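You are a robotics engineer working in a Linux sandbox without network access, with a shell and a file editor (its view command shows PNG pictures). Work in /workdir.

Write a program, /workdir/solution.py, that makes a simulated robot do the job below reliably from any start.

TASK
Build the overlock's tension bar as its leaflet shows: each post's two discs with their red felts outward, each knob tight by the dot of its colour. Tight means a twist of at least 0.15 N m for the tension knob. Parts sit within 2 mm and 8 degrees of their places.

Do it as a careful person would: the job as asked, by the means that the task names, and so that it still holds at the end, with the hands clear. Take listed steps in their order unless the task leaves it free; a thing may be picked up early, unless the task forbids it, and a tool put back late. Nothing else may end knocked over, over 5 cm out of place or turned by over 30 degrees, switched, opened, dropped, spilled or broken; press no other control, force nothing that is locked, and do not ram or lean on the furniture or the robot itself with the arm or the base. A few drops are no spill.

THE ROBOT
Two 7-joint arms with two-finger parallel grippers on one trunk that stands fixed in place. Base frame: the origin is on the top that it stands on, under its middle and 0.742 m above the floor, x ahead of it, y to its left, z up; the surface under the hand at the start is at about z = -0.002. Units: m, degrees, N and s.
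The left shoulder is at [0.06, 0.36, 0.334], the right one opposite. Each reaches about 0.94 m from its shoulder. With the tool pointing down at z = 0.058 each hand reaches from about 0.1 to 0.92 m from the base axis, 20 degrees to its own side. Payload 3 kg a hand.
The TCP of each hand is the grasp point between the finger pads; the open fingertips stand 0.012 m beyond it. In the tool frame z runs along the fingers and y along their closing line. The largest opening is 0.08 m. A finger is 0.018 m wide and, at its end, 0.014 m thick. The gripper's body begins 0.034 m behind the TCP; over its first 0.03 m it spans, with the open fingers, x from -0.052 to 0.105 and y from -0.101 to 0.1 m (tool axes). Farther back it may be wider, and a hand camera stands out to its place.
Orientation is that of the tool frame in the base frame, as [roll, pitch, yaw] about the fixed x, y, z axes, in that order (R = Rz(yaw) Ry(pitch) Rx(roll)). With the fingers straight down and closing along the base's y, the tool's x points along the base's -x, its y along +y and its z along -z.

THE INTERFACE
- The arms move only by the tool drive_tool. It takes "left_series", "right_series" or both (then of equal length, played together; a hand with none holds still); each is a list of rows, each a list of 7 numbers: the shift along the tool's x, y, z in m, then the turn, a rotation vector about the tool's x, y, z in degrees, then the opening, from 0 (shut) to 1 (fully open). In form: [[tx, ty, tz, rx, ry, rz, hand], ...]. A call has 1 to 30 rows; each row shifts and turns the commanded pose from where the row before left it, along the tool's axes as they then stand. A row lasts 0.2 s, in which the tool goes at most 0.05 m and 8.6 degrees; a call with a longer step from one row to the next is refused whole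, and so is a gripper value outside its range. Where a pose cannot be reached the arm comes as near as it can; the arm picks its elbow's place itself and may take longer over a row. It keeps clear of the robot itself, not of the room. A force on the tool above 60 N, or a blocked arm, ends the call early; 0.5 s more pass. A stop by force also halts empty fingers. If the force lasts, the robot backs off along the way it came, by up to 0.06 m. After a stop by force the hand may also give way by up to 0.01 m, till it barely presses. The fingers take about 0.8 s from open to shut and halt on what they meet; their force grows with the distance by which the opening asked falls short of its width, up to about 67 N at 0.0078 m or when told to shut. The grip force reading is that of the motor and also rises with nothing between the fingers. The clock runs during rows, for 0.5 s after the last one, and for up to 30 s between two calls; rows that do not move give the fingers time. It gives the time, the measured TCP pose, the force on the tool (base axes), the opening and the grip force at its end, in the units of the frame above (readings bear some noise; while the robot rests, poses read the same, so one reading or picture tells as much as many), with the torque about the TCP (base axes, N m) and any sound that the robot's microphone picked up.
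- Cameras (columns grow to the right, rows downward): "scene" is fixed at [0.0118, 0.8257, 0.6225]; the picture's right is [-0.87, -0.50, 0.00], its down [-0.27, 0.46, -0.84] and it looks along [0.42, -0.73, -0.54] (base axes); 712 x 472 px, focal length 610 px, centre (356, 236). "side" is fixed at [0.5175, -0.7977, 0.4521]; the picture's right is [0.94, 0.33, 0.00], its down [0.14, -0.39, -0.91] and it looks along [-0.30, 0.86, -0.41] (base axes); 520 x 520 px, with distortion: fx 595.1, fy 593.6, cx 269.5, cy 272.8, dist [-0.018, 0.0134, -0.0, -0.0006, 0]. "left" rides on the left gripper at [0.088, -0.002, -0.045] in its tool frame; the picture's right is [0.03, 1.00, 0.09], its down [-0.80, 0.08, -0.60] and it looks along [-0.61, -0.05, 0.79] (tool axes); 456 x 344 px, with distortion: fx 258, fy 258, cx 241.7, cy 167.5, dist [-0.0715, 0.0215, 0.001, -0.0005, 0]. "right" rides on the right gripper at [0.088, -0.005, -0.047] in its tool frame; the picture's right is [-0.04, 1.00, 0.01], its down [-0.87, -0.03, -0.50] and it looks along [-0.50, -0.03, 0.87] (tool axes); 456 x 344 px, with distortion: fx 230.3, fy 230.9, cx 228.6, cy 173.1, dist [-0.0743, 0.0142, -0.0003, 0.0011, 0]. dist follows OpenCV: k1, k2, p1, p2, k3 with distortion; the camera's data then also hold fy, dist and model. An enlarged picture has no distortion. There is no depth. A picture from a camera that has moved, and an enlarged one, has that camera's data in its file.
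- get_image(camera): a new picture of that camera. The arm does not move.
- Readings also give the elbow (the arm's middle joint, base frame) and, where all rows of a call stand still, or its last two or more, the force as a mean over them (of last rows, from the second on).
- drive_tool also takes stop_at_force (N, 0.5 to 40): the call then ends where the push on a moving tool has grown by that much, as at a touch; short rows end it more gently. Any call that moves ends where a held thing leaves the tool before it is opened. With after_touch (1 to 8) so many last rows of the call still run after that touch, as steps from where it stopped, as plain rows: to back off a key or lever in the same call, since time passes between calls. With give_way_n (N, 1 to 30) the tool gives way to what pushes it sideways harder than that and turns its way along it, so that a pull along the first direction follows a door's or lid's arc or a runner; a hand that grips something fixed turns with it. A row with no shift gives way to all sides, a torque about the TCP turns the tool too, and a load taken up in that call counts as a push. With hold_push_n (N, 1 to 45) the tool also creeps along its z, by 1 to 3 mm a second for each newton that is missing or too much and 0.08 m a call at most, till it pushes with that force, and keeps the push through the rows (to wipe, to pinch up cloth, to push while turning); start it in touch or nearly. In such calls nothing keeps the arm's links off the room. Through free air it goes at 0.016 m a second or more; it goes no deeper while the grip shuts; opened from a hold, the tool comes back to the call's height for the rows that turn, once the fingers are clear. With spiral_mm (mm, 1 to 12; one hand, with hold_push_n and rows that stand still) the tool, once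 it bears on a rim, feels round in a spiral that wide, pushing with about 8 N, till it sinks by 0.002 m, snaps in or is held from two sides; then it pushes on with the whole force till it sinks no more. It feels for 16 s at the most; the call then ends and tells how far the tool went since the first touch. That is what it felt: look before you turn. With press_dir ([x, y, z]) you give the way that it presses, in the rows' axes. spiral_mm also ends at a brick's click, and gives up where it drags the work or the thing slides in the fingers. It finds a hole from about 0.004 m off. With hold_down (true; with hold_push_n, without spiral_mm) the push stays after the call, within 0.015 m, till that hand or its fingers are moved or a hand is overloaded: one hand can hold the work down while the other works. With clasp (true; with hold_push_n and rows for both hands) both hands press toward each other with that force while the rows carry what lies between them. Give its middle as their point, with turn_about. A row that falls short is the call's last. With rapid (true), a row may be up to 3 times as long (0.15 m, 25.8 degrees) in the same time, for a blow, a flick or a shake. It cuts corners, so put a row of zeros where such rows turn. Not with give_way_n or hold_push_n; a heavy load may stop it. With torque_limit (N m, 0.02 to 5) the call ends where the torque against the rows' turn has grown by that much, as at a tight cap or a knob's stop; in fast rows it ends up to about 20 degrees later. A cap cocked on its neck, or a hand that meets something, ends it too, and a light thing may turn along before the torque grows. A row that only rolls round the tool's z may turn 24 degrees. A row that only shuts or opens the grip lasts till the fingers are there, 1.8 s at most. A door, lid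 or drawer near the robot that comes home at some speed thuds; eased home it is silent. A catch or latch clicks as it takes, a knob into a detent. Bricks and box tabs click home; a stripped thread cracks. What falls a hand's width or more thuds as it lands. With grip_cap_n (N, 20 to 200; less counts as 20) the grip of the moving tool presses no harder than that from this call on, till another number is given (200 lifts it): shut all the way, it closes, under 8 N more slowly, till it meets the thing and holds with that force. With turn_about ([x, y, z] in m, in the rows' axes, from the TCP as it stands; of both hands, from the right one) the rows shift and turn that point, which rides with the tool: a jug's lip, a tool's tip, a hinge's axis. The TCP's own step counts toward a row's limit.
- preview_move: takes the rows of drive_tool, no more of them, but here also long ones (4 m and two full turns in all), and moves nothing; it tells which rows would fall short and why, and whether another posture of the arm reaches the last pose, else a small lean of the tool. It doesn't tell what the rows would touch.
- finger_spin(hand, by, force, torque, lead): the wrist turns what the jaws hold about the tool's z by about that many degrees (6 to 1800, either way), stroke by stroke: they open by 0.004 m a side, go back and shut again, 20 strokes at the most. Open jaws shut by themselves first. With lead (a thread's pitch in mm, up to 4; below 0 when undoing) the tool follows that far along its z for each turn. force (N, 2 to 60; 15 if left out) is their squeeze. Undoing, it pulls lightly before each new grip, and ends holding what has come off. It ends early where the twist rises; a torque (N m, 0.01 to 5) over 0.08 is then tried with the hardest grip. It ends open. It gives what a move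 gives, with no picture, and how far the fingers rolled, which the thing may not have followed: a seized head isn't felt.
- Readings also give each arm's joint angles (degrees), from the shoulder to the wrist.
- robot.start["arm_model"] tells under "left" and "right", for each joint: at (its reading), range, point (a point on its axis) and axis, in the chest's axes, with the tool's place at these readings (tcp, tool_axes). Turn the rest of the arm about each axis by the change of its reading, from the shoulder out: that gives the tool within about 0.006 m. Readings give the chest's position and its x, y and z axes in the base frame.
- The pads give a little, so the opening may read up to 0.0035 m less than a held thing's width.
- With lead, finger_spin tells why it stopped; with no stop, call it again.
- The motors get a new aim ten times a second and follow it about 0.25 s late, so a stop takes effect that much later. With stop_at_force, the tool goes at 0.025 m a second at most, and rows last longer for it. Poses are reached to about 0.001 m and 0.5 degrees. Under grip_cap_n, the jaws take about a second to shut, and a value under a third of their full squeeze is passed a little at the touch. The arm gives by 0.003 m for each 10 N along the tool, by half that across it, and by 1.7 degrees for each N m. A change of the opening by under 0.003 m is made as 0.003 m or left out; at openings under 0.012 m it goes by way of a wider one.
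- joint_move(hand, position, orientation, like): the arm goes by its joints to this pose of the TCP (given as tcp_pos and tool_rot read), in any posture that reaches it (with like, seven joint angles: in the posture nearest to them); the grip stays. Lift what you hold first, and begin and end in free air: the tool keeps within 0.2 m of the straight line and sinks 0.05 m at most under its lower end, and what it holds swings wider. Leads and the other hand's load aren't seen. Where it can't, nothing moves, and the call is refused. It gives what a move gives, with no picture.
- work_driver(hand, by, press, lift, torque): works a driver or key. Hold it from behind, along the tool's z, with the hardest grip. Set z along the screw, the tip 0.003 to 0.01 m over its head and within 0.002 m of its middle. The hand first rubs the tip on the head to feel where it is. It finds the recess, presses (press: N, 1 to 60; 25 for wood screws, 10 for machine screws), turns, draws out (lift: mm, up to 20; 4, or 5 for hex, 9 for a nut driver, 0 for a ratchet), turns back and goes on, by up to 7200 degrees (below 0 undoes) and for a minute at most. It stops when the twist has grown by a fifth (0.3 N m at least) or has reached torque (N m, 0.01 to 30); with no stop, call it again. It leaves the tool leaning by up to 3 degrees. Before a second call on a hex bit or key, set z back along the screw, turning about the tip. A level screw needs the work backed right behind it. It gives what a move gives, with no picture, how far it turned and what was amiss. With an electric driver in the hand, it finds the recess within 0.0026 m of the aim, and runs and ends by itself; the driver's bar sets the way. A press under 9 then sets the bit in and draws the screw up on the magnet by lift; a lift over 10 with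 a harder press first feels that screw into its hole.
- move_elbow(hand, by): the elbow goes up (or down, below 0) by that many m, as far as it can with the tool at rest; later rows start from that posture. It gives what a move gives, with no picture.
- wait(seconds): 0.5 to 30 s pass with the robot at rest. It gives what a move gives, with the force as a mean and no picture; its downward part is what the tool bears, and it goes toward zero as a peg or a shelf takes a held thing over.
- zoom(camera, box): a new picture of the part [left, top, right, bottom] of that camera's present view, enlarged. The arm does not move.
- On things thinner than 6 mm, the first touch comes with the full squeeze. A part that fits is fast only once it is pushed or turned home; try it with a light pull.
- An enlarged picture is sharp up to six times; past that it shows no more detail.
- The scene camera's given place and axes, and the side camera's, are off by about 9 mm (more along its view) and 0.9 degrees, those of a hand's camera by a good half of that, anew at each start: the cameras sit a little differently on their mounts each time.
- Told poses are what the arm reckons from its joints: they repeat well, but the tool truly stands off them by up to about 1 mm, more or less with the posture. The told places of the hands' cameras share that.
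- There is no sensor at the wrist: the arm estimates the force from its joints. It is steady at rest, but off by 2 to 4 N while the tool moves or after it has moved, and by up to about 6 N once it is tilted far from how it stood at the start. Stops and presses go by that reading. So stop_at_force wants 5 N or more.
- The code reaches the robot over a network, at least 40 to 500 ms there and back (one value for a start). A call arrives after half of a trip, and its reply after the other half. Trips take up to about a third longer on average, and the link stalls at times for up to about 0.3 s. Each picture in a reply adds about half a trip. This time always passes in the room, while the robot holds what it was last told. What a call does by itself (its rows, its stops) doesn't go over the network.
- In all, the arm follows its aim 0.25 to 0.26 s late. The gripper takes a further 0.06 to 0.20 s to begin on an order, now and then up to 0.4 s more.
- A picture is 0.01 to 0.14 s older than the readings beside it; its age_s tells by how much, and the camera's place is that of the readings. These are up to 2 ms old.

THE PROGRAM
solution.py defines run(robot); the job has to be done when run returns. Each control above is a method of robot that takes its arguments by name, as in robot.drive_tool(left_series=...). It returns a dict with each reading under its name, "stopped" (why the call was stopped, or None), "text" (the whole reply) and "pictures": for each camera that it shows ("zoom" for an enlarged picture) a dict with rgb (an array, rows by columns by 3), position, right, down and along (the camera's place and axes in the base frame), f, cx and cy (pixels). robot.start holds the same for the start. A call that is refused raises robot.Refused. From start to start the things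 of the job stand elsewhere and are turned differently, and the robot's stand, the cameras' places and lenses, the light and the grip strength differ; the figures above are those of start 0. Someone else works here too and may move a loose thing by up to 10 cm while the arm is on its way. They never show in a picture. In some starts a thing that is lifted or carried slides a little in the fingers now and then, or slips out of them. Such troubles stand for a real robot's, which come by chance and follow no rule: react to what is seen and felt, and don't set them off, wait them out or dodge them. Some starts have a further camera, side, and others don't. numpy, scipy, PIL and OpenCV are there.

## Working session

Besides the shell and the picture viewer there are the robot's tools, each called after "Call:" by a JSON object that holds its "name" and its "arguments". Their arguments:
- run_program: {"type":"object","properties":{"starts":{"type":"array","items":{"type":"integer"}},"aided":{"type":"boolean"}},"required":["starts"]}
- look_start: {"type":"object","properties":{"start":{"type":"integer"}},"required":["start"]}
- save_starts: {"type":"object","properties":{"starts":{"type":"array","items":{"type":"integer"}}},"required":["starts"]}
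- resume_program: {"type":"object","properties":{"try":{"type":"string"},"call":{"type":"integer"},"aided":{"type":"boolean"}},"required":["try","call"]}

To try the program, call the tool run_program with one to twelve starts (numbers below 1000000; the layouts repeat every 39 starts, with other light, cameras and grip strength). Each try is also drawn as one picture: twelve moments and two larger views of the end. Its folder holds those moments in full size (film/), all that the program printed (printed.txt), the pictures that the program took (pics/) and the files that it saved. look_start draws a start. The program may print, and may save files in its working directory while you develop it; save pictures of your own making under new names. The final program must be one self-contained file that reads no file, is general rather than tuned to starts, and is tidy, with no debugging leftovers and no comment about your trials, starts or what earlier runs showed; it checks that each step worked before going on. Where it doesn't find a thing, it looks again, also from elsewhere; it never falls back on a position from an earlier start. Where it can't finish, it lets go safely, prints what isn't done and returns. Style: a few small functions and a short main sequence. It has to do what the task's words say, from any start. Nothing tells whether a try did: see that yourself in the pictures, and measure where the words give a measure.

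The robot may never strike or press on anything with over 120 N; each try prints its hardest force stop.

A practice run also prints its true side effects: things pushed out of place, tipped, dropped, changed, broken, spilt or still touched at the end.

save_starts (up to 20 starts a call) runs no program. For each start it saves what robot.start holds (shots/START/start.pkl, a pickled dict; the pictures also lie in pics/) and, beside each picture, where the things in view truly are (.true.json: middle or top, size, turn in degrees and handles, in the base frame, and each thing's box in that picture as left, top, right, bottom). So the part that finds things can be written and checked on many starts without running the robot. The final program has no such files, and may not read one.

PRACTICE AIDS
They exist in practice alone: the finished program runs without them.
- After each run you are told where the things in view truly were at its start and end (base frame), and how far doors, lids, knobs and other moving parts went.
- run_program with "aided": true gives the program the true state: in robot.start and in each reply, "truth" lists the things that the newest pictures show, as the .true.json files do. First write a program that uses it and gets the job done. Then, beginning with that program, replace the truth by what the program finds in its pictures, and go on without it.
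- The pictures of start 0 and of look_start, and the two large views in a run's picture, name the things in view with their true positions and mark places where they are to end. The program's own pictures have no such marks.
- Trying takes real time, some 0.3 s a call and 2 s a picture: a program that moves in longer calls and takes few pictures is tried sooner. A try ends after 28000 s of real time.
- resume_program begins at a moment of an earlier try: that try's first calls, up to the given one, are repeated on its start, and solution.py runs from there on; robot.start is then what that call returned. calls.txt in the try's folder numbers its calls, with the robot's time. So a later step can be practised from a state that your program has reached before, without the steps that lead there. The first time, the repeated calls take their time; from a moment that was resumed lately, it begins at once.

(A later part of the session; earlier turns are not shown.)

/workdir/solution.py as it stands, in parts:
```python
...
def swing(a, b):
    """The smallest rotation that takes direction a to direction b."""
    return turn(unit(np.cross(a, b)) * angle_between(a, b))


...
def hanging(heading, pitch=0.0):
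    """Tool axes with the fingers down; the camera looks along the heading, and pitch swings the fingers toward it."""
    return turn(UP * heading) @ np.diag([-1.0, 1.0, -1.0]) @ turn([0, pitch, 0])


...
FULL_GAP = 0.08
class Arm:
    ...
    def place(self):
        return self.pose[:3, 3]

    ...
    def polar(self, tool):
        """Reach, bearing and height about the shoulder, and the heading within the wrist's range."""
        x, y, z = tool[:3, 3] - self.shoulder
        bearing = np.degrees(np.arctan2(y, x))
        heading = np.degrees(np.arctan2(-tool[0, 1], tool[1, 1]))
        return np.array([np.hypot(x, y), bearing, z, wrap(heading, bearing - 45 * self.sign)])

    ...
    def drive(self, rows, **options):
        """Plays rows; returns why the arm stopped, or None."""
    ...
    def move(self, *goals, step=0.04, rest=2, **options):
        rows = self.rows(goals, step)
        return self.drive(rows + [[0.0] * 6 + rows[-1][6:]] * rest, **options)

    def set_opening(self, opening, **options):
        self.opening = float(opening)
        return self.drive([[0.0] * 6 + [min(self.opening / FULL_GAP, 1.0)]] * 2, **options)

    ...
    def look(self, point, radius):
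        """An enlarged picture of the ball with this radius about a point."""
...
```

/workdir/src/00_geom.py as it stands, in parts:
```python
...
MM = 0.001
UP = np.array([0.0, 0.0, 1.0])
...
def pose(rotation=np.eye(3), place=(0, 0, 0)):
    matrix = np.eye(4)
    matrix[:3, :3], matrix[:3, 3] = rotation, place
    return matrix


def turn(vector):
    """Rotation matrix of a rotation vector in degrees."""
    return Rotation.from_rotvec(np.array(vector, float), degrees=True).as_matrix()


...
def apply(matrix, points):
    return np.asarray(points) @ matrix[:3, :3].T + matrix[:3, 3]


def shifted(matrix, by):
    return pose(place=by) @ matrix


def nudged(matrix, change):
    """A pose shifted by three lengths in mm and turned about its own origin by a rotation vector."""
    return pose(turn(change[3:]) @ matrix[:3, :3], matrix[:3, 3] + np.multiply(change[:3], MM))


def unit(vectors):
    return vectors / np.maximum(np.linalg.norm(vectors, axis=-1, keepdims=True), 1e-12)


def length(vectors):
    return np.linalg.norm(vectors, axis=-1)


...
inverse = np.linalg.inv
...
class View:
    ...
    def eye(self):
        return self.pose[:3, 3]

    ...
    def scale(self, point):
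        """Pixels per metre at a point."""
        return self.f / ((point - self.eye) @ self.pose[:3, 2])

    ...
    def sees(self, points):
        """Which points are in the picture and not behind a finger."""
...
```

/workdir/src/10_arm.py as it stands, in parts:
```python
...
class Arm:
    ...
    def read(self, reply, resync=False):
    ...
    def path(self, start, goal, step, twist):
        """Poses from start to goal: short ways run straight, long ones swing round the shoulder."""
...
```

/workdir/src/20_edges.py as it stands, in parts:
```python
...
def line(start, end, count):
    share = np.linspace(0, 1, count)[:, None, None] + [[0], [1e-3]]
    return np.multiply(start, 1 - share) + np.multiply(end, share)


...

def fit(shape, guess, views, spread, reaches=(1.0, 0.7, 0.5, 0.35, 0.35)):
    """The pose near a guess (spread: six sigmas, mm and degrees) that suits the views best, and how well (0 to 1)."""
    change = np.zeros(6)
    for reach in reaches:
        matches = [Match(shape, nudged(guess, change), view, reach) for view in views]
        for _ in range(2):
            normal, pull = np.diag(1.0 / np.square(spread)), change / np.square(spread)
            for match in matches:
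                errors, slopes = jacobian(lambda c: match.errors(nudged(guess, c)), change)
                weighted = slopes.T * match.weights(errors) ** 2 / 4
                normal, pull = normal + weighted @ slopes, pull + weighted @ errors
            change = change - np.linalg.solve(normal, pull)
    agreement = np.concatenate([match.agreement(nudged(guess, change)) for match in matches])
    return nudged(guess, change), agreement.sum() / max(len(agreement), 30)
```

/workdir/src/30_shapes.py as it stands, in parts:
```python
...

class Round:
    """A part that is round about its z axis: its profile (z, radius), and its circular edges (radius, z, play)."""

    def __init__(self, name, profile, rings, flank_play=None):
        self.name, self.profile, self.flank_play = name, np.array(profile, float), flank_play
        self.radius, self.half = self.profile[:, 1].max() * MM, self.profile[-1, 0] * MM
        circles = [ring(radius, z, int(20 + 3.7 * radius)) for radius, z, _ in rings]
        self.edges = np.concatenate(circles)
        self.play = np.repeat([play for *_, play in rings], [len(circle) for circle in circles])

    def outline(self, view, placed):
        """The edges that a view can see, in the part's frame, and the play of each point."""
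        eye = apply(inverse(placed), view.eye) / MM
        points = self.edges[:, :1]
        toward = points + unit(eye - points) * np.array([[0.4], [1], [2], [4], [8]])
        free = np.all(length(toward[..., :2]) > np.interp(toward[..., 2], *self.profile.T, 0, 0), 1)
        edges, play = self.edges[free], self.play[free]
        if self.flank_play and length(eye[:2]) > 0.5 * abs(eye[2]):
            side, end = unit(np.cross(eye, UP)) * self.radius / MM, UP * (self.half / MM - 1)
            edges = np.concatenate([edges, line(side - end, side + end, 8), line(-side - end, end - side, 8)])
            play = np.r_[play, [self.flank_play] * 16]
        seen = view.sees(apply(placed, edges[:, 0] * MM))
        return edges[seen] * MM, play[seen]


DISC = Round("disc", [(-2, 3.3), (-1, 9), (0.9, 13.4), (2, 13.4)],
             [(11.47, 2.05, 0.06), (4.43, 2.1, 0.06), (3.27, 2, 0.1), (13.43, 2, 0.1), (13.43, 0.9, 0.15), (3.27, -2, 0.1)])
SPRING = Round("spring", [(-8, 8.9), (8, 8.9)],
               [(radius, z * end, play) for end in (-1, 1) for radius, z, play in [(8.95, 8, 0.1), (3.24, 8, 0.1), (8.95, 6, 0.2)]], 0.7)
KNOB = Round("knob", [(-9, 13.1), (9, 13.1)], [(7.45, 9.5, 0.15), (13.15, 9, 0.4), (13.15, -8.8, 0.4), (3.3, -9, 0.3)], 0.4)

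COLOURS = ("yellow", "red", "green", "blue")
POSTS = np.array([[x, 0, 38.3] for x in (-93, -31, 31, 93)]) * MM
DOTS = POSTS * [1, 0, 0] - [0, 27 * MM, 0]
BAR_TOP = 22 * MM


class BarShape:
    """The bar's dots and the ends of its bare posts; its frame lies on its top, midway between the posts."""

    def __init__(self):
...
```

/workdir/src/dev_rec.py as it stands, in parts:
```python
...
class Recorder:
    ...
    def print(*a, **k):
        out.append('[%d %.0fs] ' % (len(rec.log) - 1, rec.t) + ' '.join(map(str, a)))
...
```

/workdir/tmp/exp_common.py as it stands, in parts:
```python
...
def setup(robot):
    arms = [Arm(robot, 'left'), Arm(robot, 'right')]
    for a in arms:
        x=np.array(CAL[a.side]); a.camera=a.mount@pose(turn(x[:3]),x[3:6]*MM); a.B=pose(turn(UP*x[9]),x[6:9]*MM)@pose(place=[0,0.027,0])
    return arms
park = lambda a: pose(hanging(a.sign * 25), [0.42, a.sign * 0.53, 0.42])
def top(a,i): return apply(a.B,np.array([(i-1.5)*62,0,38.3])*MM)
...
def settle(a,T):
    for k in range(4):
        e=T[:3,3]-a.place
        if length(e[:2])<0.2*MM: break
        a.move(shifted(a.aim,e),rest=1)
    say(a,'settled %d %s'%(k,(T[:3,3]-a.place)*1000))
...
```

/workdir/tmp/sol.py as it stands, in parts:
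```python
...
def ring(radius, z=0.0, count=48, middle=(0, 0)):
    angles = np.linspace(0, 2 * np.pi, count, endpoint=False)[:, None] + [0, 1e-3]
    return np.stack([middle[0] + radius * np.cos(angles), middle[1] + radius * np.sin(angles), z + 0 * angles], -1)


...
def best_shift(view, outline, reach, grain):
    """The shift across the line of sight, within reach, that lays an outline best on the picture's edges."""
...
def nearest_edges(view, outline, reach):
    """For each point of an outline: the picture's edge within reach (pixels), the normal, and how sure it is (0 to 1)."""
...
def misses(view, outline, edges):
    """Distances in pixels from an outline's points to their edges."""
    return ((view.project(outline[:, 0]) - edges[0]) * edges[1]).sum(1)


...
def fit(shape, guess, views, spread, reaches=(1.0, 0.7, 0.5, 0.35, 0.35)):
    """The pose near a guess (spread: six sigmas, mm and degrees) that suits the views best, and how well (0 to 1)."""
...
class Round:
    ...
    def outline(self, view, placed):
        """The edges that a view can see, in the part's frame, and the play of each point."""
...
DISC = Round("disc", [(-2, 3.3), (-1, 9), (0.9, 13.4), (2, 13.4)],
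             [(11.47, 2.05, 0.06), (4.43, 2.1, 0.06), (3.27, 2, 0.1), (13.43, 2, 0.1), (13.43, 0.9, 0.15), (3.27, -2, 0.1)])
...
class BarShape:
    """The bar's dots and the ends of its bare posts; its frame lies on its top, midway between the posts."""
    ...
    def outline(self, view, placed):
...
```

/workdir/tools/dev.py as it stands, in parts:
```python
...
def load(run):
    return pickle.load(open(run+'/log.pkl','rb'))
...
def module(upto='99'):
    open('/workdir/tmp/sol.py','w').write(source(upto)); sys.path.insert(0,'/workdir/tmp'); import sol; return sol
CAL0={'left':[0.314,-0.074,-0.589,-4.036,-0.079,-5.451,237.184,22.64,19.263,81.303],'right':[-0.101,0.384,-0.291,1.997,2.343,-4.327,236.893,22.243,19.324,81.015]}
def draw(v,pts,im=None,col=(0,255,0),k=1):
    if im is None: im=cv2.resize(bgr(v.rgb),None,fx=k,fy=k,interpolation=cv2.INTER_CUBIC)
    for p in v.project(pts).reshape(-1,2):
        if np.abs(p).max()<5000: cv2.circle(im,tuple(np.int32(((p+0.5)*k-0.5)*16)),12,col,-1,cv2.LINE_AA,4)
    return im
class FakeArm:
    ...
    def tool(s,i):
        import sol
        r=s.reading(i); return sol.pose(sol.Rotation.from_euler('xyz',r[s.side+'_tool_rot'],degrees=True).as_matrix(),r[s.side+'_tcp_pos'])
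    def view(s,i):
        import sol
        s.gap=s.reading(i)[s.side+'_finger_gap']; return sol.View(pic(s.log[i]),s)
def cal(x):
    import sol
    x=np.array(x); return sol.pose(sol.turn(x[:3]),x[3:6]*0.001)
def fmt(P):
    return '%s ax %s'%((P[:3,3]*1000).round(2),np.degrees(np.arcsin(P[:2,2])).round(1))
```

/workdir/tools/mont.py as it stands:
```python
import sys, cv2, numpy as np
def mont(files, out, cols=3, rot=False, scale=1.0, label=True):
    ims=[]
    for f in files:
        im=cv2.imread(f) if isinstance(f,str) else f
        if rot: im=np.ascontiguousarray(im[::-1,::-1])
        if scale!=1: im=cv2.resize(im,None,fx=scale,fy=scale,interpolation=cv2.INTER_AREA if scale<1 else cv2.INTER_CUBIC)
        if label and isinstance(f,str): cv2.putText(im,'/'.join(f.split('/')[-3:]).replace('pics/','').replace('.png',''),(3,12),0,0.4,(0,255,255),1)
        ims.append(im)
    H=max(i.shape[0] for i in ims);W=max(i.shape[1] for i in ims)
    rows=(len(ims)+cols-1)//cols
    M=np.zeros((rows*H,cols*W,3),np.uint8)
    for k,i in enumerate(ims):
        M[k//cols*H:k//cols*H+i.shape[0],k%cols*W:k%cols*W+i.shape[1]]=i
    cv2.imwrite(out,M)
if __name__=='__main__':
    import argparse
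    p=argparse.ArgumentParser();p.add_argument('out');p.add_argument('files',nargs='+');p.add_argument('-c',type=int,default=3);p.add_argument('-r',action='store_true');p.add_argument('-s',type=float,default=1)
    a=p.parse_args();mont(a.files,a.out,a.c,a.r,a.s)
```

View /workdir/tmp/a.png

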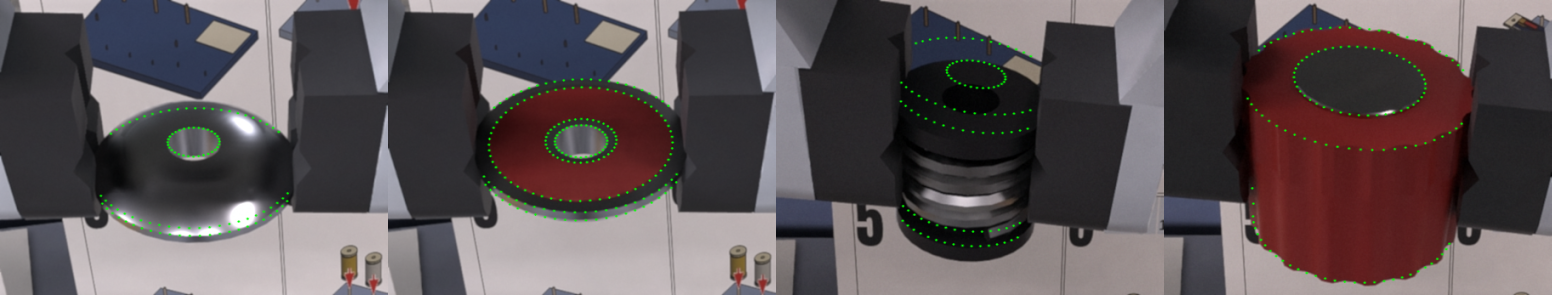

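```bash
cd /workdir && cat > tmp/f.py <<'E'
import sys,time; sys.path.insert(0,'tools')
from dev import *
S=module('30'); from sol import *
log=load('runs/011_start0'); A=FakeArm(log,'right',cal(CAL0['right'])); out=[]
I=[i for i,e in enumerate(log) if e[0]=='zoom' and e[3][1]=='dome']; V=[A.view(i) for i in I]
P0=pose(turn([180,0,0]),[0.3505,-0.13425,0.0161]); PP=[P0]*7+[v.tool@inverse(V[6].tool)@shifted(P0,[0,-0.0003,0]) for v in V[7:]]
l2=load('runs/010_start0'); B=FakeArm(l2,'right',cal(CAL0['right'])); v=B.view(3)
best=max((fit(DISC,shifted(G,best_shift(v,apply(G,DISC.outline(v,G)[0]),5*MM,0.3*MM)[0]),[v],[3,3,3,15,15,15]) for a in (120,130,140,150) for b in(-10,0,10) for G in [v.tool@pose(turn([b,0,0])@turn([0,180-a,0]),[0,0,0.007])]),key=lambda t:t[1]); print(best[1])
V.append(v); PP.append(best[0])
def sil(prof,eye,n=72):
    th=np.linspace(0,2*np.pi,n,endpoint=False); e=unit(eye)*np.sign(eye[2]); k=(e[2]*prof[:,0]-np.outer(e[0]*np.cos(th)+e[1]*np.sin(th),prof[:,1])).argmax(1); return k
U=ring(1,0,72)
def O(g,k):
    prof=mk(g); return np.concatenate([U*prof[k,0,None,None]+UP*prof[k,1,None,None],ring(3.27,g[4],24)])*MM
mk=lambda g:np.array([(13.43,2),(13.43,g[0]),(12,g[1]),(10,g[2]),(7,g[3]),(3.27,g[4])])
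x=np.r_[0.6,-0.4,-1.1,-1.7,-2,np.zeros(6*len(V))]
for reach in (.7,.6,.5,.4,.3,.3):
    PS=lambda x,i:nudged(PP[i],x[5+6*i:11+6*i]); obs=[]
    for i,v in enumerate(V):
        k=sil(mk(x),apply(inverse(PS(x,i)),v.eye)); W=apply(PS(x,i),O(x,k)); s=v.sees(W[:,0]); s[72:]&=i<9; obs.append((k,s,nearest_edges(v,W[s],np.full(s.sum(),reach*MM*v.scale(W[0,0])))))
    def f(x):
        e=[misses(v,apply(PS(x,i),O(x,o[0]))[o[1]],o[2]) for i,(v,o) in enumerate(zip(V,obs))]; X=x[5:].reshape(-1,6)
        return np.concatenate([np.sign(a)*np.sqrt(np.log1p(a*a))*o[2][2] for a,o in zip(e,obs)]+[(X[:9,:3]-X[:9,:3].mean(0)).ravel()/0.15,X[:9,3:].ravel()/0.1,X[9]/0.05])
    x=optimize.least_squares(f,x,max_nfev=10).x
print(x[:5],x[5:].reshape(-1,6))
for i in (3,5,6,7,8,9): out.append(draw(V[i],apply(PS(x,i),O(x,obs[i][0]))[obs[i][1],0],k=1.15)[::-1,::-1])
mont(out,'tmp/a.png',3)
E
python tmp/f.py
```

```text
0.763476483276117
[ 37246485.106  -9823568.762 -37467390.551 -13472778.155        55.033] [[ 0.037 -0.146 57.058  0.002 -0.003 -0.   ]
 [ 0.038 -0.228 57.141  0.    -0.01  -0.   ]
 [ 0.122 -0.035 57.105 -0.003  0.006  0.   ]
 [ 0.01   0.061 57.061 -0.001 -0.011 -0.   ]
 [ 0.045  0.095 57.059 -0.003 -0.003  0.   ]
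 [ 0.05  -0.002 57.012 -0.003  0.01   0.   ]
 [ 0.065  0.104 57.013 -0.004  0.018  0.   ]
 [ 0.063 -0.033 56.996  0.     0.023  0.   ]
 [-0.012 -0.013 57.059  0.002 -0.029 -0.   ]
 [ 0.     0.     0.    -0.    -0.     0.   ]]
```

View /workdir/tmp/a.png

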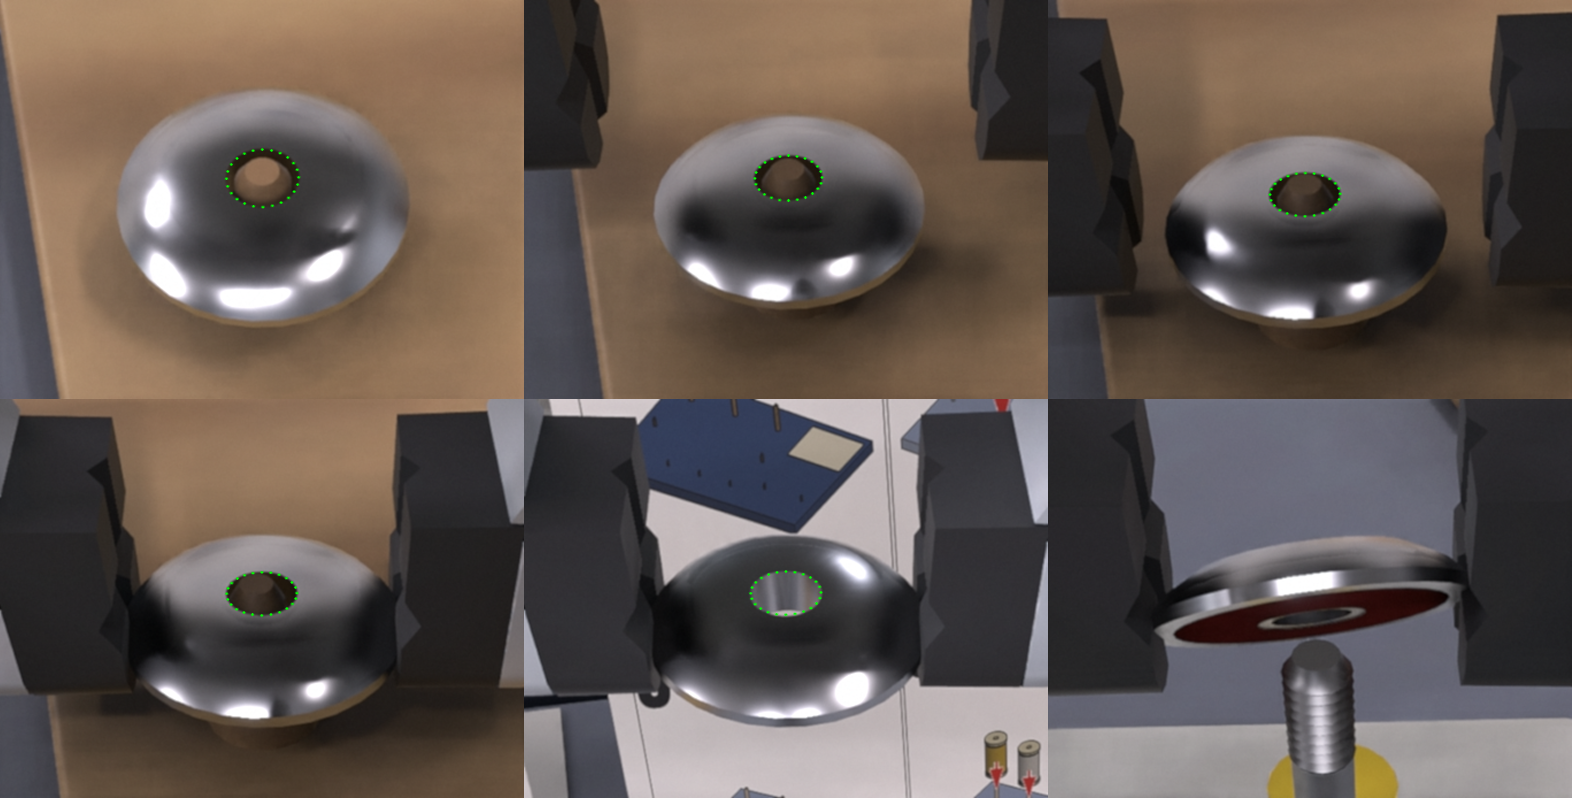

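```bash
cd /workdir && sed -i 's|X\[9\]/0.05\])|X[9]/0.05,(x[:5]-[0.6,-0.4,-1.1,-1.7,-2])/0.5,X[:9,:3].mean(0)])|; s|for i in (3,5,6,7,8,9)|for i in (6,8,9)|' tmp/f.py && python tmp/f.py
```

```text
0.763476483276117
[ 0.922 -0.367 -0.868 -1.7   -2.076] [[ 0.12  -0.13  -0.036  0.008  0.013  0.   ]
 [ 0.028 -0.226  0.019  0.017  0.071  0.   ]
 [ 0.062 -0.053  0.051  0.035  0.041 -0.   ]
 [ 0.024  0.088 -0.058  0.026  0.048  0.   ]
 [ 0.015  0.099 -0.011  0.021  0.044  0.   ]
 [-0.005 -0.002 -0.042  0.027  0.01  -0.   ]
 [-0.116  0.096  0.056  0.014 -0.156 -0.   ]
 [-0.179 -0.034  0.072  0.024 -0.133 -0.   ]
 [ 0.084 -0.021 -0.152  0.021  0.11  -0.   ]
 [ 0.09   0.012  0.117  0.001 -0.032 -0.001]]
```

View /workdir/tmp/a.png

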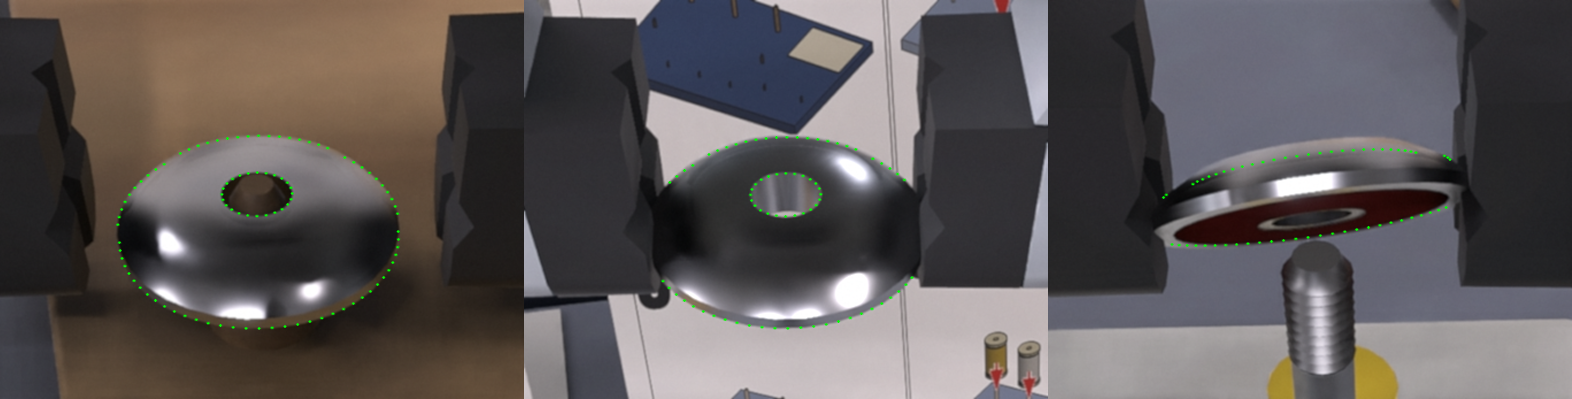

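```bash
cd /workdir && python - <<'E'
s=open('src/30_shapes.py').read()
a=s.index('class Round:'); b=s.index('COLOURS')
s=s[:a]+'''class Round:
    """A part that is round about its z axis: its profile (z, radius), and its circular edges (radius, z, play)."""

    def __init__(self, name, profile, rings, flank_play=None):
        self.name, self.profile, self.flank_play = name, np.array(profile, float), flank_play
        self.radius, self.half = self.profile[:, 1].max() * MM, self.profile[-1, 0] * MM
        circles = [ring(radius, z, int(20 + 3.7 * radius)) for radius, z, _ in rings]
        self.edges = np.concatenate(circles)
        self.play = np.repeat([play for *_, play in rings], [len(circle) for circle in circles])

    def silhouette(self, eye):
        """Where the line of sight grazes a cylinder's flank, or a dome."""
        if self.flank_play:
            side, end = unit(np.cross(eye, UP)) * self.radius / MM, UP * (self.half / MM - 1)
            count = int(9 * length(unit(eye)[:2]) ** 2)
            return np.concatenate([line(side - end, side + end, count), line(-side - end, end - side, count)])
        circle = ring(1, 0, 70)
        pick = (abs(eye[2]) * self.profile[:, 1] - np.sign(eye[2]) * np.outer(circle[:, 0] @ eye, self.profile[:, 0])).argmax(1)
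        z, radius = self.profile[pick].T
        return (circle * radius[:, None, None] + UP * z[:, None, None])[radius * MM < self.radius]

    def outline(self, view, placed):
        """The edges that a view can see, in the part's frame, and the play of each point."""
        eye = apply(inverse(placed), view.eye) / MM
        points = self.edges[:, :1]
        toward = points + unit(eye - points) * np.array([[0.4], [1], [2], [4], [8]])
        free = np.all(length(toward[..., :2]) > np.interp(toward[..., 2], *self.profile.T, 0, 0), 1)
        grazed = self.silhouette(eye)
        edges = np.concatenate([self.edges[free], grazed]) * MM
        play = np.r_[self.play[free], [self.flank_play or 0.1] * len(grazed)]
        seen = view.sees(apply(placed, edges[:, 0]))
        return edges[seen], play[seen]


DISC = Round("disc", [(-2, 7.5), (-1.5, 10), (-0.35, 12), (0.9, 13.4), (2, 13.4)],
             [(11.47, 2.05, 0.06), (4.43, 2.1, 0.06), (3.27, 2, 0.1), (13.43, 2, 0.1), (13.43, 0.9, 0.2), (3.27, -2.08, 0.06)])
SPRING = Round("spring", [(-8, 8.9), (8, 8.9)],
               [(radius, z * end, play) for end in (-1, 1) for radius, z, play in [(8.95, 8, 0.1), (3.24, 8, 0.1), (8.95, 6, 0.2)]], 0.7)
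KNOB = Round("knob", [(-9, 13.1), (9, 13.1)], [(7.45, 9.5, 0.15), (13.15, 9, 0.4), (13.15, -8.8, 0.4), (3.3, -9, 0.3)], 0.4)

'''+s[b:]
open('src/30_shapes.py','w').write(s)
s=open('src/20_edges.py').read()
s+='''

def catch(shape, guess, view, spread, reach=5 * MM):
    """Like fit, for one view and a guess that may be some millimetres off."""
    outline = apply(guess, shape.outline(view, guess)[0])
    if len(outline) < 10:
        return guess, 0.0
    shift = best_shift(view, outline, reach, max(reach / 14, 0.3 * MM))[0]
    ray = unit(guess[:3, 3] + shift - view.eye)
    weighted = ray / np.square(spread[:3])
    shift -= ray * (weighted @ shift) / (weighted @ ray)
    return fit(shape, guess, [view], spread, np.r_[shift / MM, 0, 0, 0])
'''
s=s.replace("def fit(shape, guess, views, spread, reaches=(1.0, 0.7, 0.5, 0.35, 0.35)):","def fit(shape, guess, views, spread, change=np.zeros(6), reaches=(0.8, 0.6, 0.5, 0.4, 0.35, 0.35)):").replace("    change = np.zeros(6)\n","")
open('src/20_edges.py','w').write(s)
E
cat > tmp/f.py <<'E'
import sys,time; sys.path.insert(0,'tools')
from dev import *
S=module('30'); from sol import *
log=load('runs/011_start0'); A={s:FakeArm(log,s,cal(CAL0[s])) for s in CAL0}; out=[]
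for name,shape in (('dome',DISC),('felt',DISC),('black',SPRING),('knob',KNOB)):
    I=[i for i,e in enumerate(log) if e[0]=='zoom' and e[3][1]==name and e[3][0]!='other']; V=[A[log[i][1]['camera']].view(i) for i in I]
    P=pose(turn([180*(name=='dome'),0,0]),np.array(log[I[0]][3][2])-UP*shape.half)
    t=time.time(); P,s=fit(shape,P,V[:7],[2,2,2,3,3,1]); print(name,fmt(P),s,time.time()-t)
    H=inverse(V[6].tool)@P; print('   expect',fmt(H))
    for v in V[5:]:
        G=P if v is V[5] else v.tool@H
        for d in ([0,0,0,0,0,0],[1.5,0,-0.8,0,3,0],[-2,0,-1,0,-3,0]):
            Q,s=catch(shape,nudged(G,d),v,[2,2,2,5,5,1]); print('  ',fmt(H@inverse(G)@Q),'%.2f'%s,end='')
        print(); out.append(draw(v,apply(Q,shape.outline(v,Q)[0][:,0]))[::-1,::-1])
mont(out[3::4],'tmp/a.png',4,scale=0.85)
E
python tmp/f.py
```

```text
dome [ 350.62 -134.26   16.22] ax [-3.1 -0.1] 0.6434231955170867 0.07120084762573242
   expect [1.06 0.28 7.02] ax [3.1 0. ]
   [1.26 0.3  7.17] ax [0.3 0.2] 0.90   [-0.34  0.38  8.27] ax [1.8 0.2] 0.61   [1.28 0.3  7.14] ax [0.4 0.2] 0.90
   [0.83 0.43 7.4 ] ax [-0.7  0.2] 0.92   [-0.29  0.47  8.09] ax [ 3.1 -0.7] 0.64   [0.98 0.43 7.3 ] ax [-0.6  0.2] 0.92
   [ 1.29 -0.03  7.12] ax [-0.4  0.3] 0.93   [-1.83  0.08  9.11] ax [ 1.3 -0.4] 0.61   [ 1.38 -0.03  7.05] ax [-0.3  0.3] 0.93
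   [-1.04  0.06  8.41] ax [ 1.3 -0.1] 0.75   [ 2.53 -0.15  6.38] ax [5.2 0.2] 0.53   [ 1.38 -0.06  7.09] ax [0.3 0.2] 0.85
felt [ 360.78 -185.15   16.06] ax [-0.2  0. ] 0.743684625224501 0.09014177322387695
   expect [1.4  0.23 6.59] ax [0.2 0.1]
   [1.18 0.29 6.51] ax [ 0.1 -0. ] 0.87   [1.13 0.29 6.55] ax [ 0.1 -0. ] 0.87   [1.21 0.29 6.49] ax [ 0. -0.] 0.87
   [1.49 0.33 6.69] ax [0.1 0.1] 0.85   [1.4  0.33 6.75] ax [0.2 0.1] 0.84   [1.54 0.33 6.66] ax [0.1 0.1] 0.85
   [ 1.21 -0.    6.86] ax [0.3 0. ] 0.84   [ 1.16 -0.    6.89] ax [0.3 0. ] 0.83   [ 1.24 -0.01  6.84] ax [0.3 0. ] 0.84
   [ 1.6  -0.02  6.55] ax [0.1 0.1] 0.91   [ 1.56 -0.02  6.58] ax [0.2 0.1] 0.91   [ 1.62 -0.02  6.54] ax [0.1 0.1] 0.91
black [390.09 360.39  13.38] ax [-0.3 -0.1] 0.8126118106988144 0.09142780303955078
   expect [ 0.39 -0.51  5.9 ] ax [0.3 0. ]
   [ 0.22 -0.46  6.05] ax [0.2 0.1] 0.96   [ 0.2  -0.46  6.07] ax [0.2 0. ] 0.96   [ 0.23 -0.46  6.04] ax [0.2 0.1] 0.96
   [ 0.13 -0.6   5.99] ax [0.4 0.1] 0.94   [ 0.1  -0.59  6.01] ax [0.4 0.1] 0.94   [ 0.15 -0.6   5.98] ax [0.4 0.1] 0.94
   [ 0.25 -0.02  5.97] ax [ 0.3 -0.1] 0.95   [ 0.21 -0.01  5.99] ax [ 0.3 -0.1] 0.95   [ 0.28 -0.02  5.96] ax [ 0.3 -0.1] 0.95
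   [0.07 0.02 8.28] ax [ 0.1 -0.1] 0.94   [0.04 0.03 8.3 ] ax [ 0.1 -0.1] 0.94   [0.1  0.02 8.26] ax [ 0.1 -0.1] 0.94
knob [355.23 298.98  14.91] ax [-0.1  0. ] 0.8975640221364856 0.0775611400604248
   expect [ 0.24 -1.06  7.28] ax [0.2 0.1]
   [ 0.49 -1.11  7.14] ax [0.3 0.1] 0.95   [ 0.25 -1.1   7.3 ] ax [0.4 0.1] 0.95   [ 0.62 -1.12  7.06] ax [0.2 0.1] 0.95
   [ 0.34 -1.01  7.17] ax [0.3 0.4] 0.96   [ 0.13 -1.01  7.28] ax [0.4 0.4] 0.96   [ 0.5  -1.01  7.09] ax [0.3 0.4] 0.96
   [ 0.04 -0.07  7.34] ax [0.5 0.1] 0.96   [-0.15 -0.06  7.43] ax [0.5 0.1] 0.96   [ 0.17 -0.08  7.27] ax [0.4 0.1] 0.96
   [ 0.   -0.01  7.46] ax [ 0.4 -0.2] 0.94   [-0.13  0.01  7.53] ax [ 0.4 -0.3] 0.94   [ 0.21 -0.02  7.36] ax [ 0.3 -0.2] 0.94
```

```bash
cd /workdir && python - <<'E'
s=open('src/20_edges.py').read()
s=s[:s.index('def catch')]+'''def catch(shape, guess, view, spread, reach=5 * MM, depths=(0, -1.5, 1.5, -3, 3)):
    """Like fit, for one view and a guess that may be some millimetres off."""
    outline = apply(guess, shape.outline(view, guess)[0])
    if len(outline) < 10:
        return guess, 0.0
    shift = best_shift(view, outline, reach, max(reach / 14, 0.3 * MM))[0]
    ray = unit(guess[:3, 3] + shift - view.eye)
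    weighted = ray / np.square(spread[:3])
    shift -= ray * (weighted @ shift) / (weighted @ ray)
    shifts = [shift + ray * depth * MM for depth in depths]
    shifts = [s + best_shift(view, outline + s, 1.21 * MM, 0.2 * MM)[0] for s in shifts]
    return max((fit(shape, guess, [view], spread, np.r_[s / MM, 0, 0, 0]) for s in shifts), key=lambda found: found[1])
'''
open('src/20_edges.py','w').write(s)
E
cat > tmp/exp_common2.py <<'E'

def fmt(P): return '%s ax %s'%((P[:3,3]*1000).round(2),np.degrees(np.arcsin(P[:2,2])).round(1))
def extra(robot): return ' '.join(l for l in robot.last['text'].split('\n') if not l.startswith(('left_','right_','chest','truth')))
def say(a,what): print(what,a.side[0],a.place*1000,'F',a.force,'T',a.torque,'gap %.1f'%(a.gap*1000),extra(a.robot)[:400])
def still(a,n,**kw):
    a.drive([[0.0]*6+[a.opening/FULL_GAP]]*n,**kw); a.aim=a.pose
def held(a,shape,H):
    v=a.look((a.pose@H)[:3,3],0.017); P,s=catch(shape,v.tool@H,v,[1,1,3,4,4,1]); H=inverse(v.tool)@P; print('  held',fmt(H),'%.2f'%s); return H
def grab(a,shape,P,h,depth):
    a.opening=2*shape.radius+0.008
    for dz in (0.10,0.03):
        a.move(pose(hanging(h),P[:3,3]+UP*(depth+dz))); v=a.look(P[:3,3],0.02); P,s=catch(shape,P,v,[2,2,1,3,3,1]); print('  seen',fmt(P),'%.2f'%s)
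    T=pose(hanging(h),P[:3,3]+UP*depth); a.move(T,step=0.005,stop_at_force=8); H=inverse(a.pose)@P; H[1,3]=0
    a.set_opening(0); say(a,'shut'); a.move(shifted(T,UP*0.01),step=0.005,rest=0); a.move(shifted(T,UP*0.1))
    return held(a,shape,H)
def barfit(a,i):
    sh=BarShape(); v=a.look(top(a,i)-UP*0.015,0.04); v2=a.look(top(a,i),0.015)
    a.B,s=fit(sh,a.B,[v,v2],[2,2,.3,.05,.05,1],reaches=(3,2,1,.6,.4,.35)); print('  bar',top(a,i)*1000,'%.2f'%s)
def above(a,shape,H,i,h):
    def tool(z):
        R=hanging(h); ax=R@H[:3,2]; R=swing(ax*np.sign(ax[2]),UP)@R
        return pose(R,top(a,i)+UP*(z+shape.half)-R@H[:3,3])
    a.move(tool(0.05),tool(0.018)); barfit(a,i); H=held(a,shape,H)
    a.move(tool(0.002),step=0.008); settle(a,tool(0.002)); return H,tool
def thread(a,shape,H,i,h,seat):
    H,tool=above(a,shape,H,i,h)
    a.move(shifted(a.aim,-UP*0.008),step=0.002,stop_at_force=6); say(a,'enter'); held(a,shape,H)
    a.move(shifted(a.aim,UP*(tool(seat-0.0383)[2,3]-a.place[2])),step=0.005,stop_at_force=6); say(a,'down'); held(a,shape,H)
    a.set_opening(2*shape.radius+0.008); a.move(tool(0.03)); v=a.look(top(a,i)-UP*0.025,0.025)
    P,s=catch(shape,tool(seat-0.0383)@H,v,[.5,.5,3,3,3,1]); print('  lies',fmt(inverse(a.B)@P),s); a.move(tool(0.06))
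E
cat > tmp/exp.py <<'E'


def run(robot):
    L,R=arms=setup(robot)
    for a in arms: a.move(shifted(a.aim, UP * (0.40 - a.place[2])), park(a))
    R.move(pose(hanging(0),[0.36,-0.3,0.3]))
    H=grab(R,DISC,pose(turn([180,0,0]),[0.351,-0.134,0.0163]),0,0.004); thread(R,DISC,H,0,-9,0.008)
    H=grab(R,DISC,pose(place=[0.361,-0.185,0.0163]),0,0.004); thread(R,DISC,H,0,-9,0.011)
    R.move(pose(hanging(0),[0.40,-0.3,0.3]))
    L.move(pose(hanging(0),[0.36,0.3,0.3]))
    H=grab(L,SPRING,pose(place=[0.390,0.360,0.0135]),0,0.006); thread(L,SPRING,H,0,-9,0.015)
    H=grab(L,KNOB,pose(place=[0.355,0.299,0.015]),0,0.007); H,tool=above(L,KNOB,H,0,-9)
    L.move(shifted(L.aim,-UP*0.02),step=0.002,stop_at_force=6,rest=0); say(L,'insert'); H=held(L,KNOB,H); print(fmt(inverse(L.B)@L.pose@H))
    for k in range(4):
        L.read(robot.finger_spin(hand='left',by=720,lead=1.0,torque=0.2),resync=True); say(L,'spin'); L.opening=L.gap
        H=held(L,KNOB,H); barfit(L,0); print(fmt(inverse(L.B)@L.pose@H))
    L.move(shifted(L.aim,UP*0.06)); L.look(top(L,0)-UP*0.02,0.04)
E
cat src/[0-9]*.py tmp/exp_common.py tmp/exp_common2.py tmp/exp.py src/dev_rec.py > solution.py
```

```text
(no output)
```

Call:
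{"name": "run_program", "arguments": {"starts": [0], "aided": true}}

```text
start 0: the program ran to its end; ended at 340 s after 120 calls; force stops 0; side effects: none; picture: runs/012_start0/film.png
truly, at the start (base frame, m): tension bar middle [0.214, 0.026, 0.028], turned 81.0 degrees; tension disc middle [0.351, -0.134, 0.017], turned -83.0 degrees; tension disc middle [0.439, -0.117, 0.017], turned 107.0 degrees; needle spring middle [0.391, 0.36, 0.014], turned -153.0 degrees; tension disc middle [0.449, -0.168, 0.017], turned -70.0 degrees; tension disc middle [0.361, -0.185, 0.017], turned 99.0 degrees; needle spring middle [0.234, 0.327, 0.014], turned 43.0 degrees; tension disc middle [0.371, -0.237, 0.017], turned -80.0 degrees; tension disc middle [0.46, -0.219, 0.017], turned -91.0 degrees; looper spring middle [0.227, 0.255, 0.014], turned -56.0 degrees; tension disc middle [0.469, -0.27, 0.017], turned 97.0 degrees; tension disc middle [0.381, -0.287, 0.017], turned -86.0 degrees; looper spring middle [0.455, -0.312, 0.006], turned 19.0 degrees; tension knob middle [0.34, 0.347, 0.015], turned -105.0 degrees; tension knob middle [0.356, 0.299, 0.015], turned 167.0 degrees; tension knob middle [0.282, 0.378, 0.015], turned 3.0 degrees
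truly, at the end (base frame, m): tension bar middle [0.214, 0.026, 0.028], turned 81.0 degrees; tension disc middle [0.196, -0.065, 0.03], turned -87.0 degrees; tension disc middle [0.439, -0.117, 0.017], turned 107.0 degrees; needle spring middle [0.196, -0.066, 0.044], turned 142.0 degrees; tension disc middle [0.449, -0.168, 0.017], turned -70.0 degrees; tension disc middle [0.196, -0.065, 0.034], turned 88.0 degrees; needle spring middle [0.234, 0.327, 0.014], turned 43.0 degrees; tension disc middle [0.371, -0.237, 0.017], turned -80.0 degrees; tension disc middle [0.46, -0.219, 0.017], turned -91.0 degrees; looper spring middle [0.227, 0.255, 0.014], turned -56.0 degrees; tension disc middle [0.469, -0.27, 0.017], turned 97.0 degrees; tension disc middle [0.381, -0.287, 0.017], turned -86.0 degrees; looper spring middle [0.455, -0.312, 0.006], turned 19.0 degrees; tension knob middle [0.34, 0.347, 0.015], turned -105.0 degrees; tension knob middle [0.196, -0.065, 0.061], turned 173.0 degrees; tension knob middle [0.282, 0.378, 0.015], turned 3.0 degrees
real 389 s [118 337s] [-92.9   -0.57  40.75] ax [ 0.2 -0.1]
```

```bash
cd /workdir && sed 's/left joints allow.*of://; s/right joints allow.*of://' runs/012_start0/out.txt | cut -c1-330; python tools/mont.py tmp/a.png $(ls runs/012_start0/pics/*zoom*.png | awk 'NR==9||NR==18||NR==27||NR==34||NR==35||NR==47') -c 6 -s 0.55 -r
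```

```text
[7 13s]   seen [ 350.44 -134.05   15.94] ax [-0.2  0.5] 0.82
[9 15s]   seen [ 350.63 -134.21   16.15] ax [0.1 0.1] 0.89
[11 19s] shut r [ 350.8 -134.6   18.9] F [-0.6  0.4  0.9] T [ 0.05 -0.06  0.01] gap 25.2 t: 19.1  [130.0, -300.0]
[14 22s]   held [-0.5   0.07  3.36] ax [-0.5  0.2] 0.80
[17 25s]   bar [196.1464 -65.4966  57.3304] 0.77
[18 25s]   held [-1.03  0.11  3.65] ax [-1.5  0.3] 0.79
[23 31s] settled 3 [ 0.0077  0.5649 -0.295 ] r [195.2 -66.   65.3] F [0.1 1.9 1.9] T [-0.19  0.02  0.07] gap 24.8 t: 31.2  [50.0, -330.0]
[24 33s] enter r [195.9 -65.8  57.2] F [-0.4  1.3  3.8] T [-0.04 -0.07  0.06] gap 24.8 t: 33.3  [100.0, -330.0]
[25 33s]   held [-0.84  0.15  3.47] ax [-1.1  0.3] 0.81
[26 36s] down r [195.7 -66.1  33.4] F [-0.7  1.4  2. ] T [ 0.03 -0.1   0.05] gap 24.8 t: 35.7  [90.0, -340.0]
[27 36s]   held [-0.47  0.19  3.19] ax [-1.1  0.6] 0.74
[30 39s]   lies [-93.63   0.16   9.83] ax [-0.1 -0.5] 0.7106377352744402
[33 43s]   seen [ 360.47 -185.39   16.2 ] ax [-0.1  0. ] 0.90
[35 44s]   seen [ 360.67 -185.24   16.35] ax [ 0.  -0.1] 0.95
[37 48s] shut r [ 360.4 -185.8   18.7] F [-2.5  0.3  1.2] T [-0.03 -0.41  0.09] gap 25.2 t: 48.5  [140.0, -290.0]
[40 51s]   held [-0.51  0.1   2.7 ] ax [-0.  0.] 0.87
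[43 54s]   bar [196.4703 -65.5219  57.2571] 0.74
[44 54s]   held [-0.48  0.08  2.64] ax [-0.1 -0. ] 0.85
[49 61s] settled 3 [ 0.083   0.3783 -0.3996] r [195.9 -65.9  64.3] F [0.  1.2 1.3] T [-0.12 -0.03 -0.02] gap 25.2 t: 61.4  [30.0, -330.0]
[50 63s] enter r [196.2 -65.   55.8] F [-0.8  0.4  2.8] T [ 0.03 -0.21  0.01] gap 25.2 t: 63.4  [90.0, -330.0]
[51 63s]   held [-0.38  0.09  2.61] ax [-0.3  0. ] 0.82
[52 66s] down r [196.  -65.1  41.1] F [-1.1  3.2  0.4] T [-0.27 -0.13  0.09] gap 25.2 t: 65.6  [90.0, -340.0] stopped in row 5 (right hand): the force on the tool changed by as much as was asked; the commanded pose now lies on the row's line, as far along as the tool got
[53 66s]   held [-0.37  0.08  2.6 ] ax [-0.5 -0. ] 0.84
[56 69s]   lies [-92.63   0.16  13.67] ax [0.1 0.4] 0.8006815495636066
[61 78s]   seen [390.02 360.36  13.41] ax [-0.2 -0.1] 0.95
[63 80s]   seen [390.13 360.33  13.21] ax [-0.2 -0.1] 0.93
[65 84s] shut l [390.  361.9  17.9] F [-0.1 -1.4  0.5] T [ 0.12 -0.03  0.  ] gap 16.0 t: 84.5  [260.0, -170.0]
[68 87s]   held [-0.42  0.22  4.85] ax [-0.   0.2] 0.97
[71 92s]   bar [196.1138 -64.9455  57.5875] 0.69
[72 92s]   held [-0.39  0.25  6.09] ax [-0.2 -0.1] 0.97
[74 96s] settled 1 [-0.0315 -0.0248  0.5746] l [195.7 -65.1  73.1] F [-1.2 -0.1 -1.8] T [ 0.17 -0.01 -0.27] gap 16.0 t: 95.6  [320.0, -90.0]
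[75 98s] enter l [196.1 -65.6  65.2] F [-1.2 -0.2 -0.2] T [-0.03 -0.06 -0.2 ] gap 16.0 t: 97.6  [320.0, -90.0]
[76 98s]   held [-0.47  0.25  6.12] ax [-0.2 -0.1] 0.98
[77 100s] down l [196.1 -65.   49.1] F [-0.7 -0.2  1.2] T [-0.05 -0.11 -0.14] gap 16.0 t: 99.8  [320.0, -100.0] stopped in row 6 (left hand): the force on the tool changed by as much as was asked; the commanded pose now lies on the row's line, as far along as the tool got
[78 100s]   held [-0.91  0.25  6.39] ax [ 0.2 -0.1] 0.84
[81 103s]   lies [-92.87  -0.89  23.41] ax [0.1 0.9] 0.8128358554473764
[84 108s]   seen [354.93 298.49  14.53] ax [0.3 0.1] 0.94
[86 110s]   seen [354.68 298.52  14.77] ax [-0.2 -0. ] 0.95
[88 114s] shut l [355.  298.7  22. ] F [-1.2 -0.5  0.5] T [ 0.11 -0.1  -0.12] gap 25.8 t: 114.0  [280.0, -160.0]
[91 117s]   held [0.04 0.21 7.51] ax [0.3 0. ] 0.96
[94 122s]   bar [196.1009 -65.0536  57.8489] 0.49
[95 122s]   held [-0.15  0.22  7.7 ] ax [0.2 0. ] 0.93
[100 128s] settled 3 [-0.0546 -1.0544  0.6514] l [196.  -64.2  75.9] F [-0.6 -0.9 -1. ] T [ 0.08 -0.05 -0.3 ] gap 25.0 t: 128.1  [320.0, -90.0]
[101 130s] insert l [196.6 -64.4  67.7] F [-0.3 -0.9  0.5] T [ 0.02  0.07 -0.12] gap 25.0 t: 130.1  [320.0, -100.0] stopped in row 7 (left hand): the force on the tool changed by as much as was asked; the commanded pose now lies on the row's line, as far along as the tool got
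[102 130s]   held [-0.21  0.24  7.67] ax [ 0.4 -0. ] 0.94
[102 130s] [-92.04  -0.58  40.48] ax [-0.1  0.2]
[103 173s] spin l [195.7 -64.5  67.4] F [-1.  -0.1 -1. ] T [-0.15 -0.02 -0.18] gap 39.7 t: 173.1 fingers rolled: 720.0 strokes: 5
[104 173s]   held [0.48 0.48 7.05] ax [-0.4  0.1] 0.95
[106 173s]   bar [195.9174 -64.5923  57.771 ] 0.43
[106 173s] [-93.43  -0.14  40.88] ax [-0.1 -0.4]
[107 228s] spin l [196.1 -64.5  67.3] F [-2.1 -0.6 -1.4] T [ 0.12 -0.04 -0.24] gap 39.9 t: 227.9 fingers rolled: 720.0 strokes: 6
[108 228s]   held [0.13 0.22 6.56] ax [-0.7 -0.5] 0.94
[110 228s]   bar [195.8377 -64.359   57.7885] 0.43
[110 228s] [-93.28  -0.32  41.25] ax [0.2 0. ]
[111 283s] spin l [196.2 -64.9  66.5] F [-1.7 -0.8 -0.4] T [ 0.17 -0.24 -0.19] gap 41.2 t: 282.6 fingers rolled: 720.0 strokes: 6
[112 283s]   held [0.73 0.26 6.3 ] ax [-1.1 -0.2] 0.93
[114 283s]   bar [195.539  -64.4047  57.9008] 0.43
[114 283s] [-93.69  -1.29  40.58] ax [ 0.2 -0.3]
[115 337s] spin l [196. -64.  67.] F [-2.1 -1.6 -0.3] T [ 0.17 -0.2  -0.25] gap 40.9 t: 337.1 fingers rolled: 720.0 strokes: 6
[116 337s]   held [0.71 0.37 6.62] ax [-1.1 -0.4] 0.94
[118 337s]   bar [195.8906 -64.4984  57.9164] 0.41
[118 337s] [-92.9   -0.57  40.75] ax [ 0.2 -0.1]
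```

View /workdir/tmp/a.png

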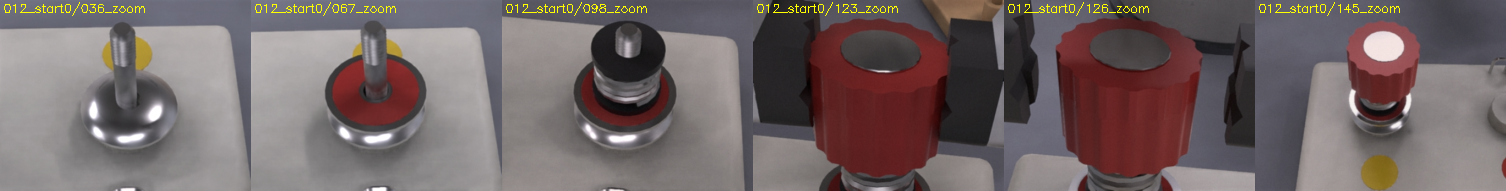

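```bash
cd /workdir && cat > tmp/exp.py <<'E'


def roll(a,by,step=10,**kw):
    n=int(abs(by)/step); a.drive([[0,0,0,0,0,by/n,a.opening/FULL_GAP]]*n,**kw); a.aim=a.pose; say(a,'roll %d h %.0f'%(by,a.polar(a.pose)[3]))
def run(robot):
    L,R=arms=setup(robot)
    L.move(pose(hanging(0),[0.36,0.3,0.3]),park(L))
    H=grab(R,KNOB,pose(place=[0.340,0.347,0.015]),30,0.007); H,tool=above(R,KNOB,H,0,171)
    R.move(shifted(R.aim,-UP*0.02),step=0.001,stop_at_force=6,rest=0); say(R,'insert'); H=held(R,KNOB,H); print(fmt(inverse(R.B)@R.pose@H))
    for k in range(6):
        roll(R,30,torque_limit=0.25)
    H=held(R,KNOB,H); barfit(R,0); print(fmt(inverse(R.B)@R.pose@H))
E
cat src/[0-9]*.py tmp/exp_common.py tmp/exp_common2.py tmp/exp.py src/dev_rec.py > solution.py
```

```text
(no output)
```

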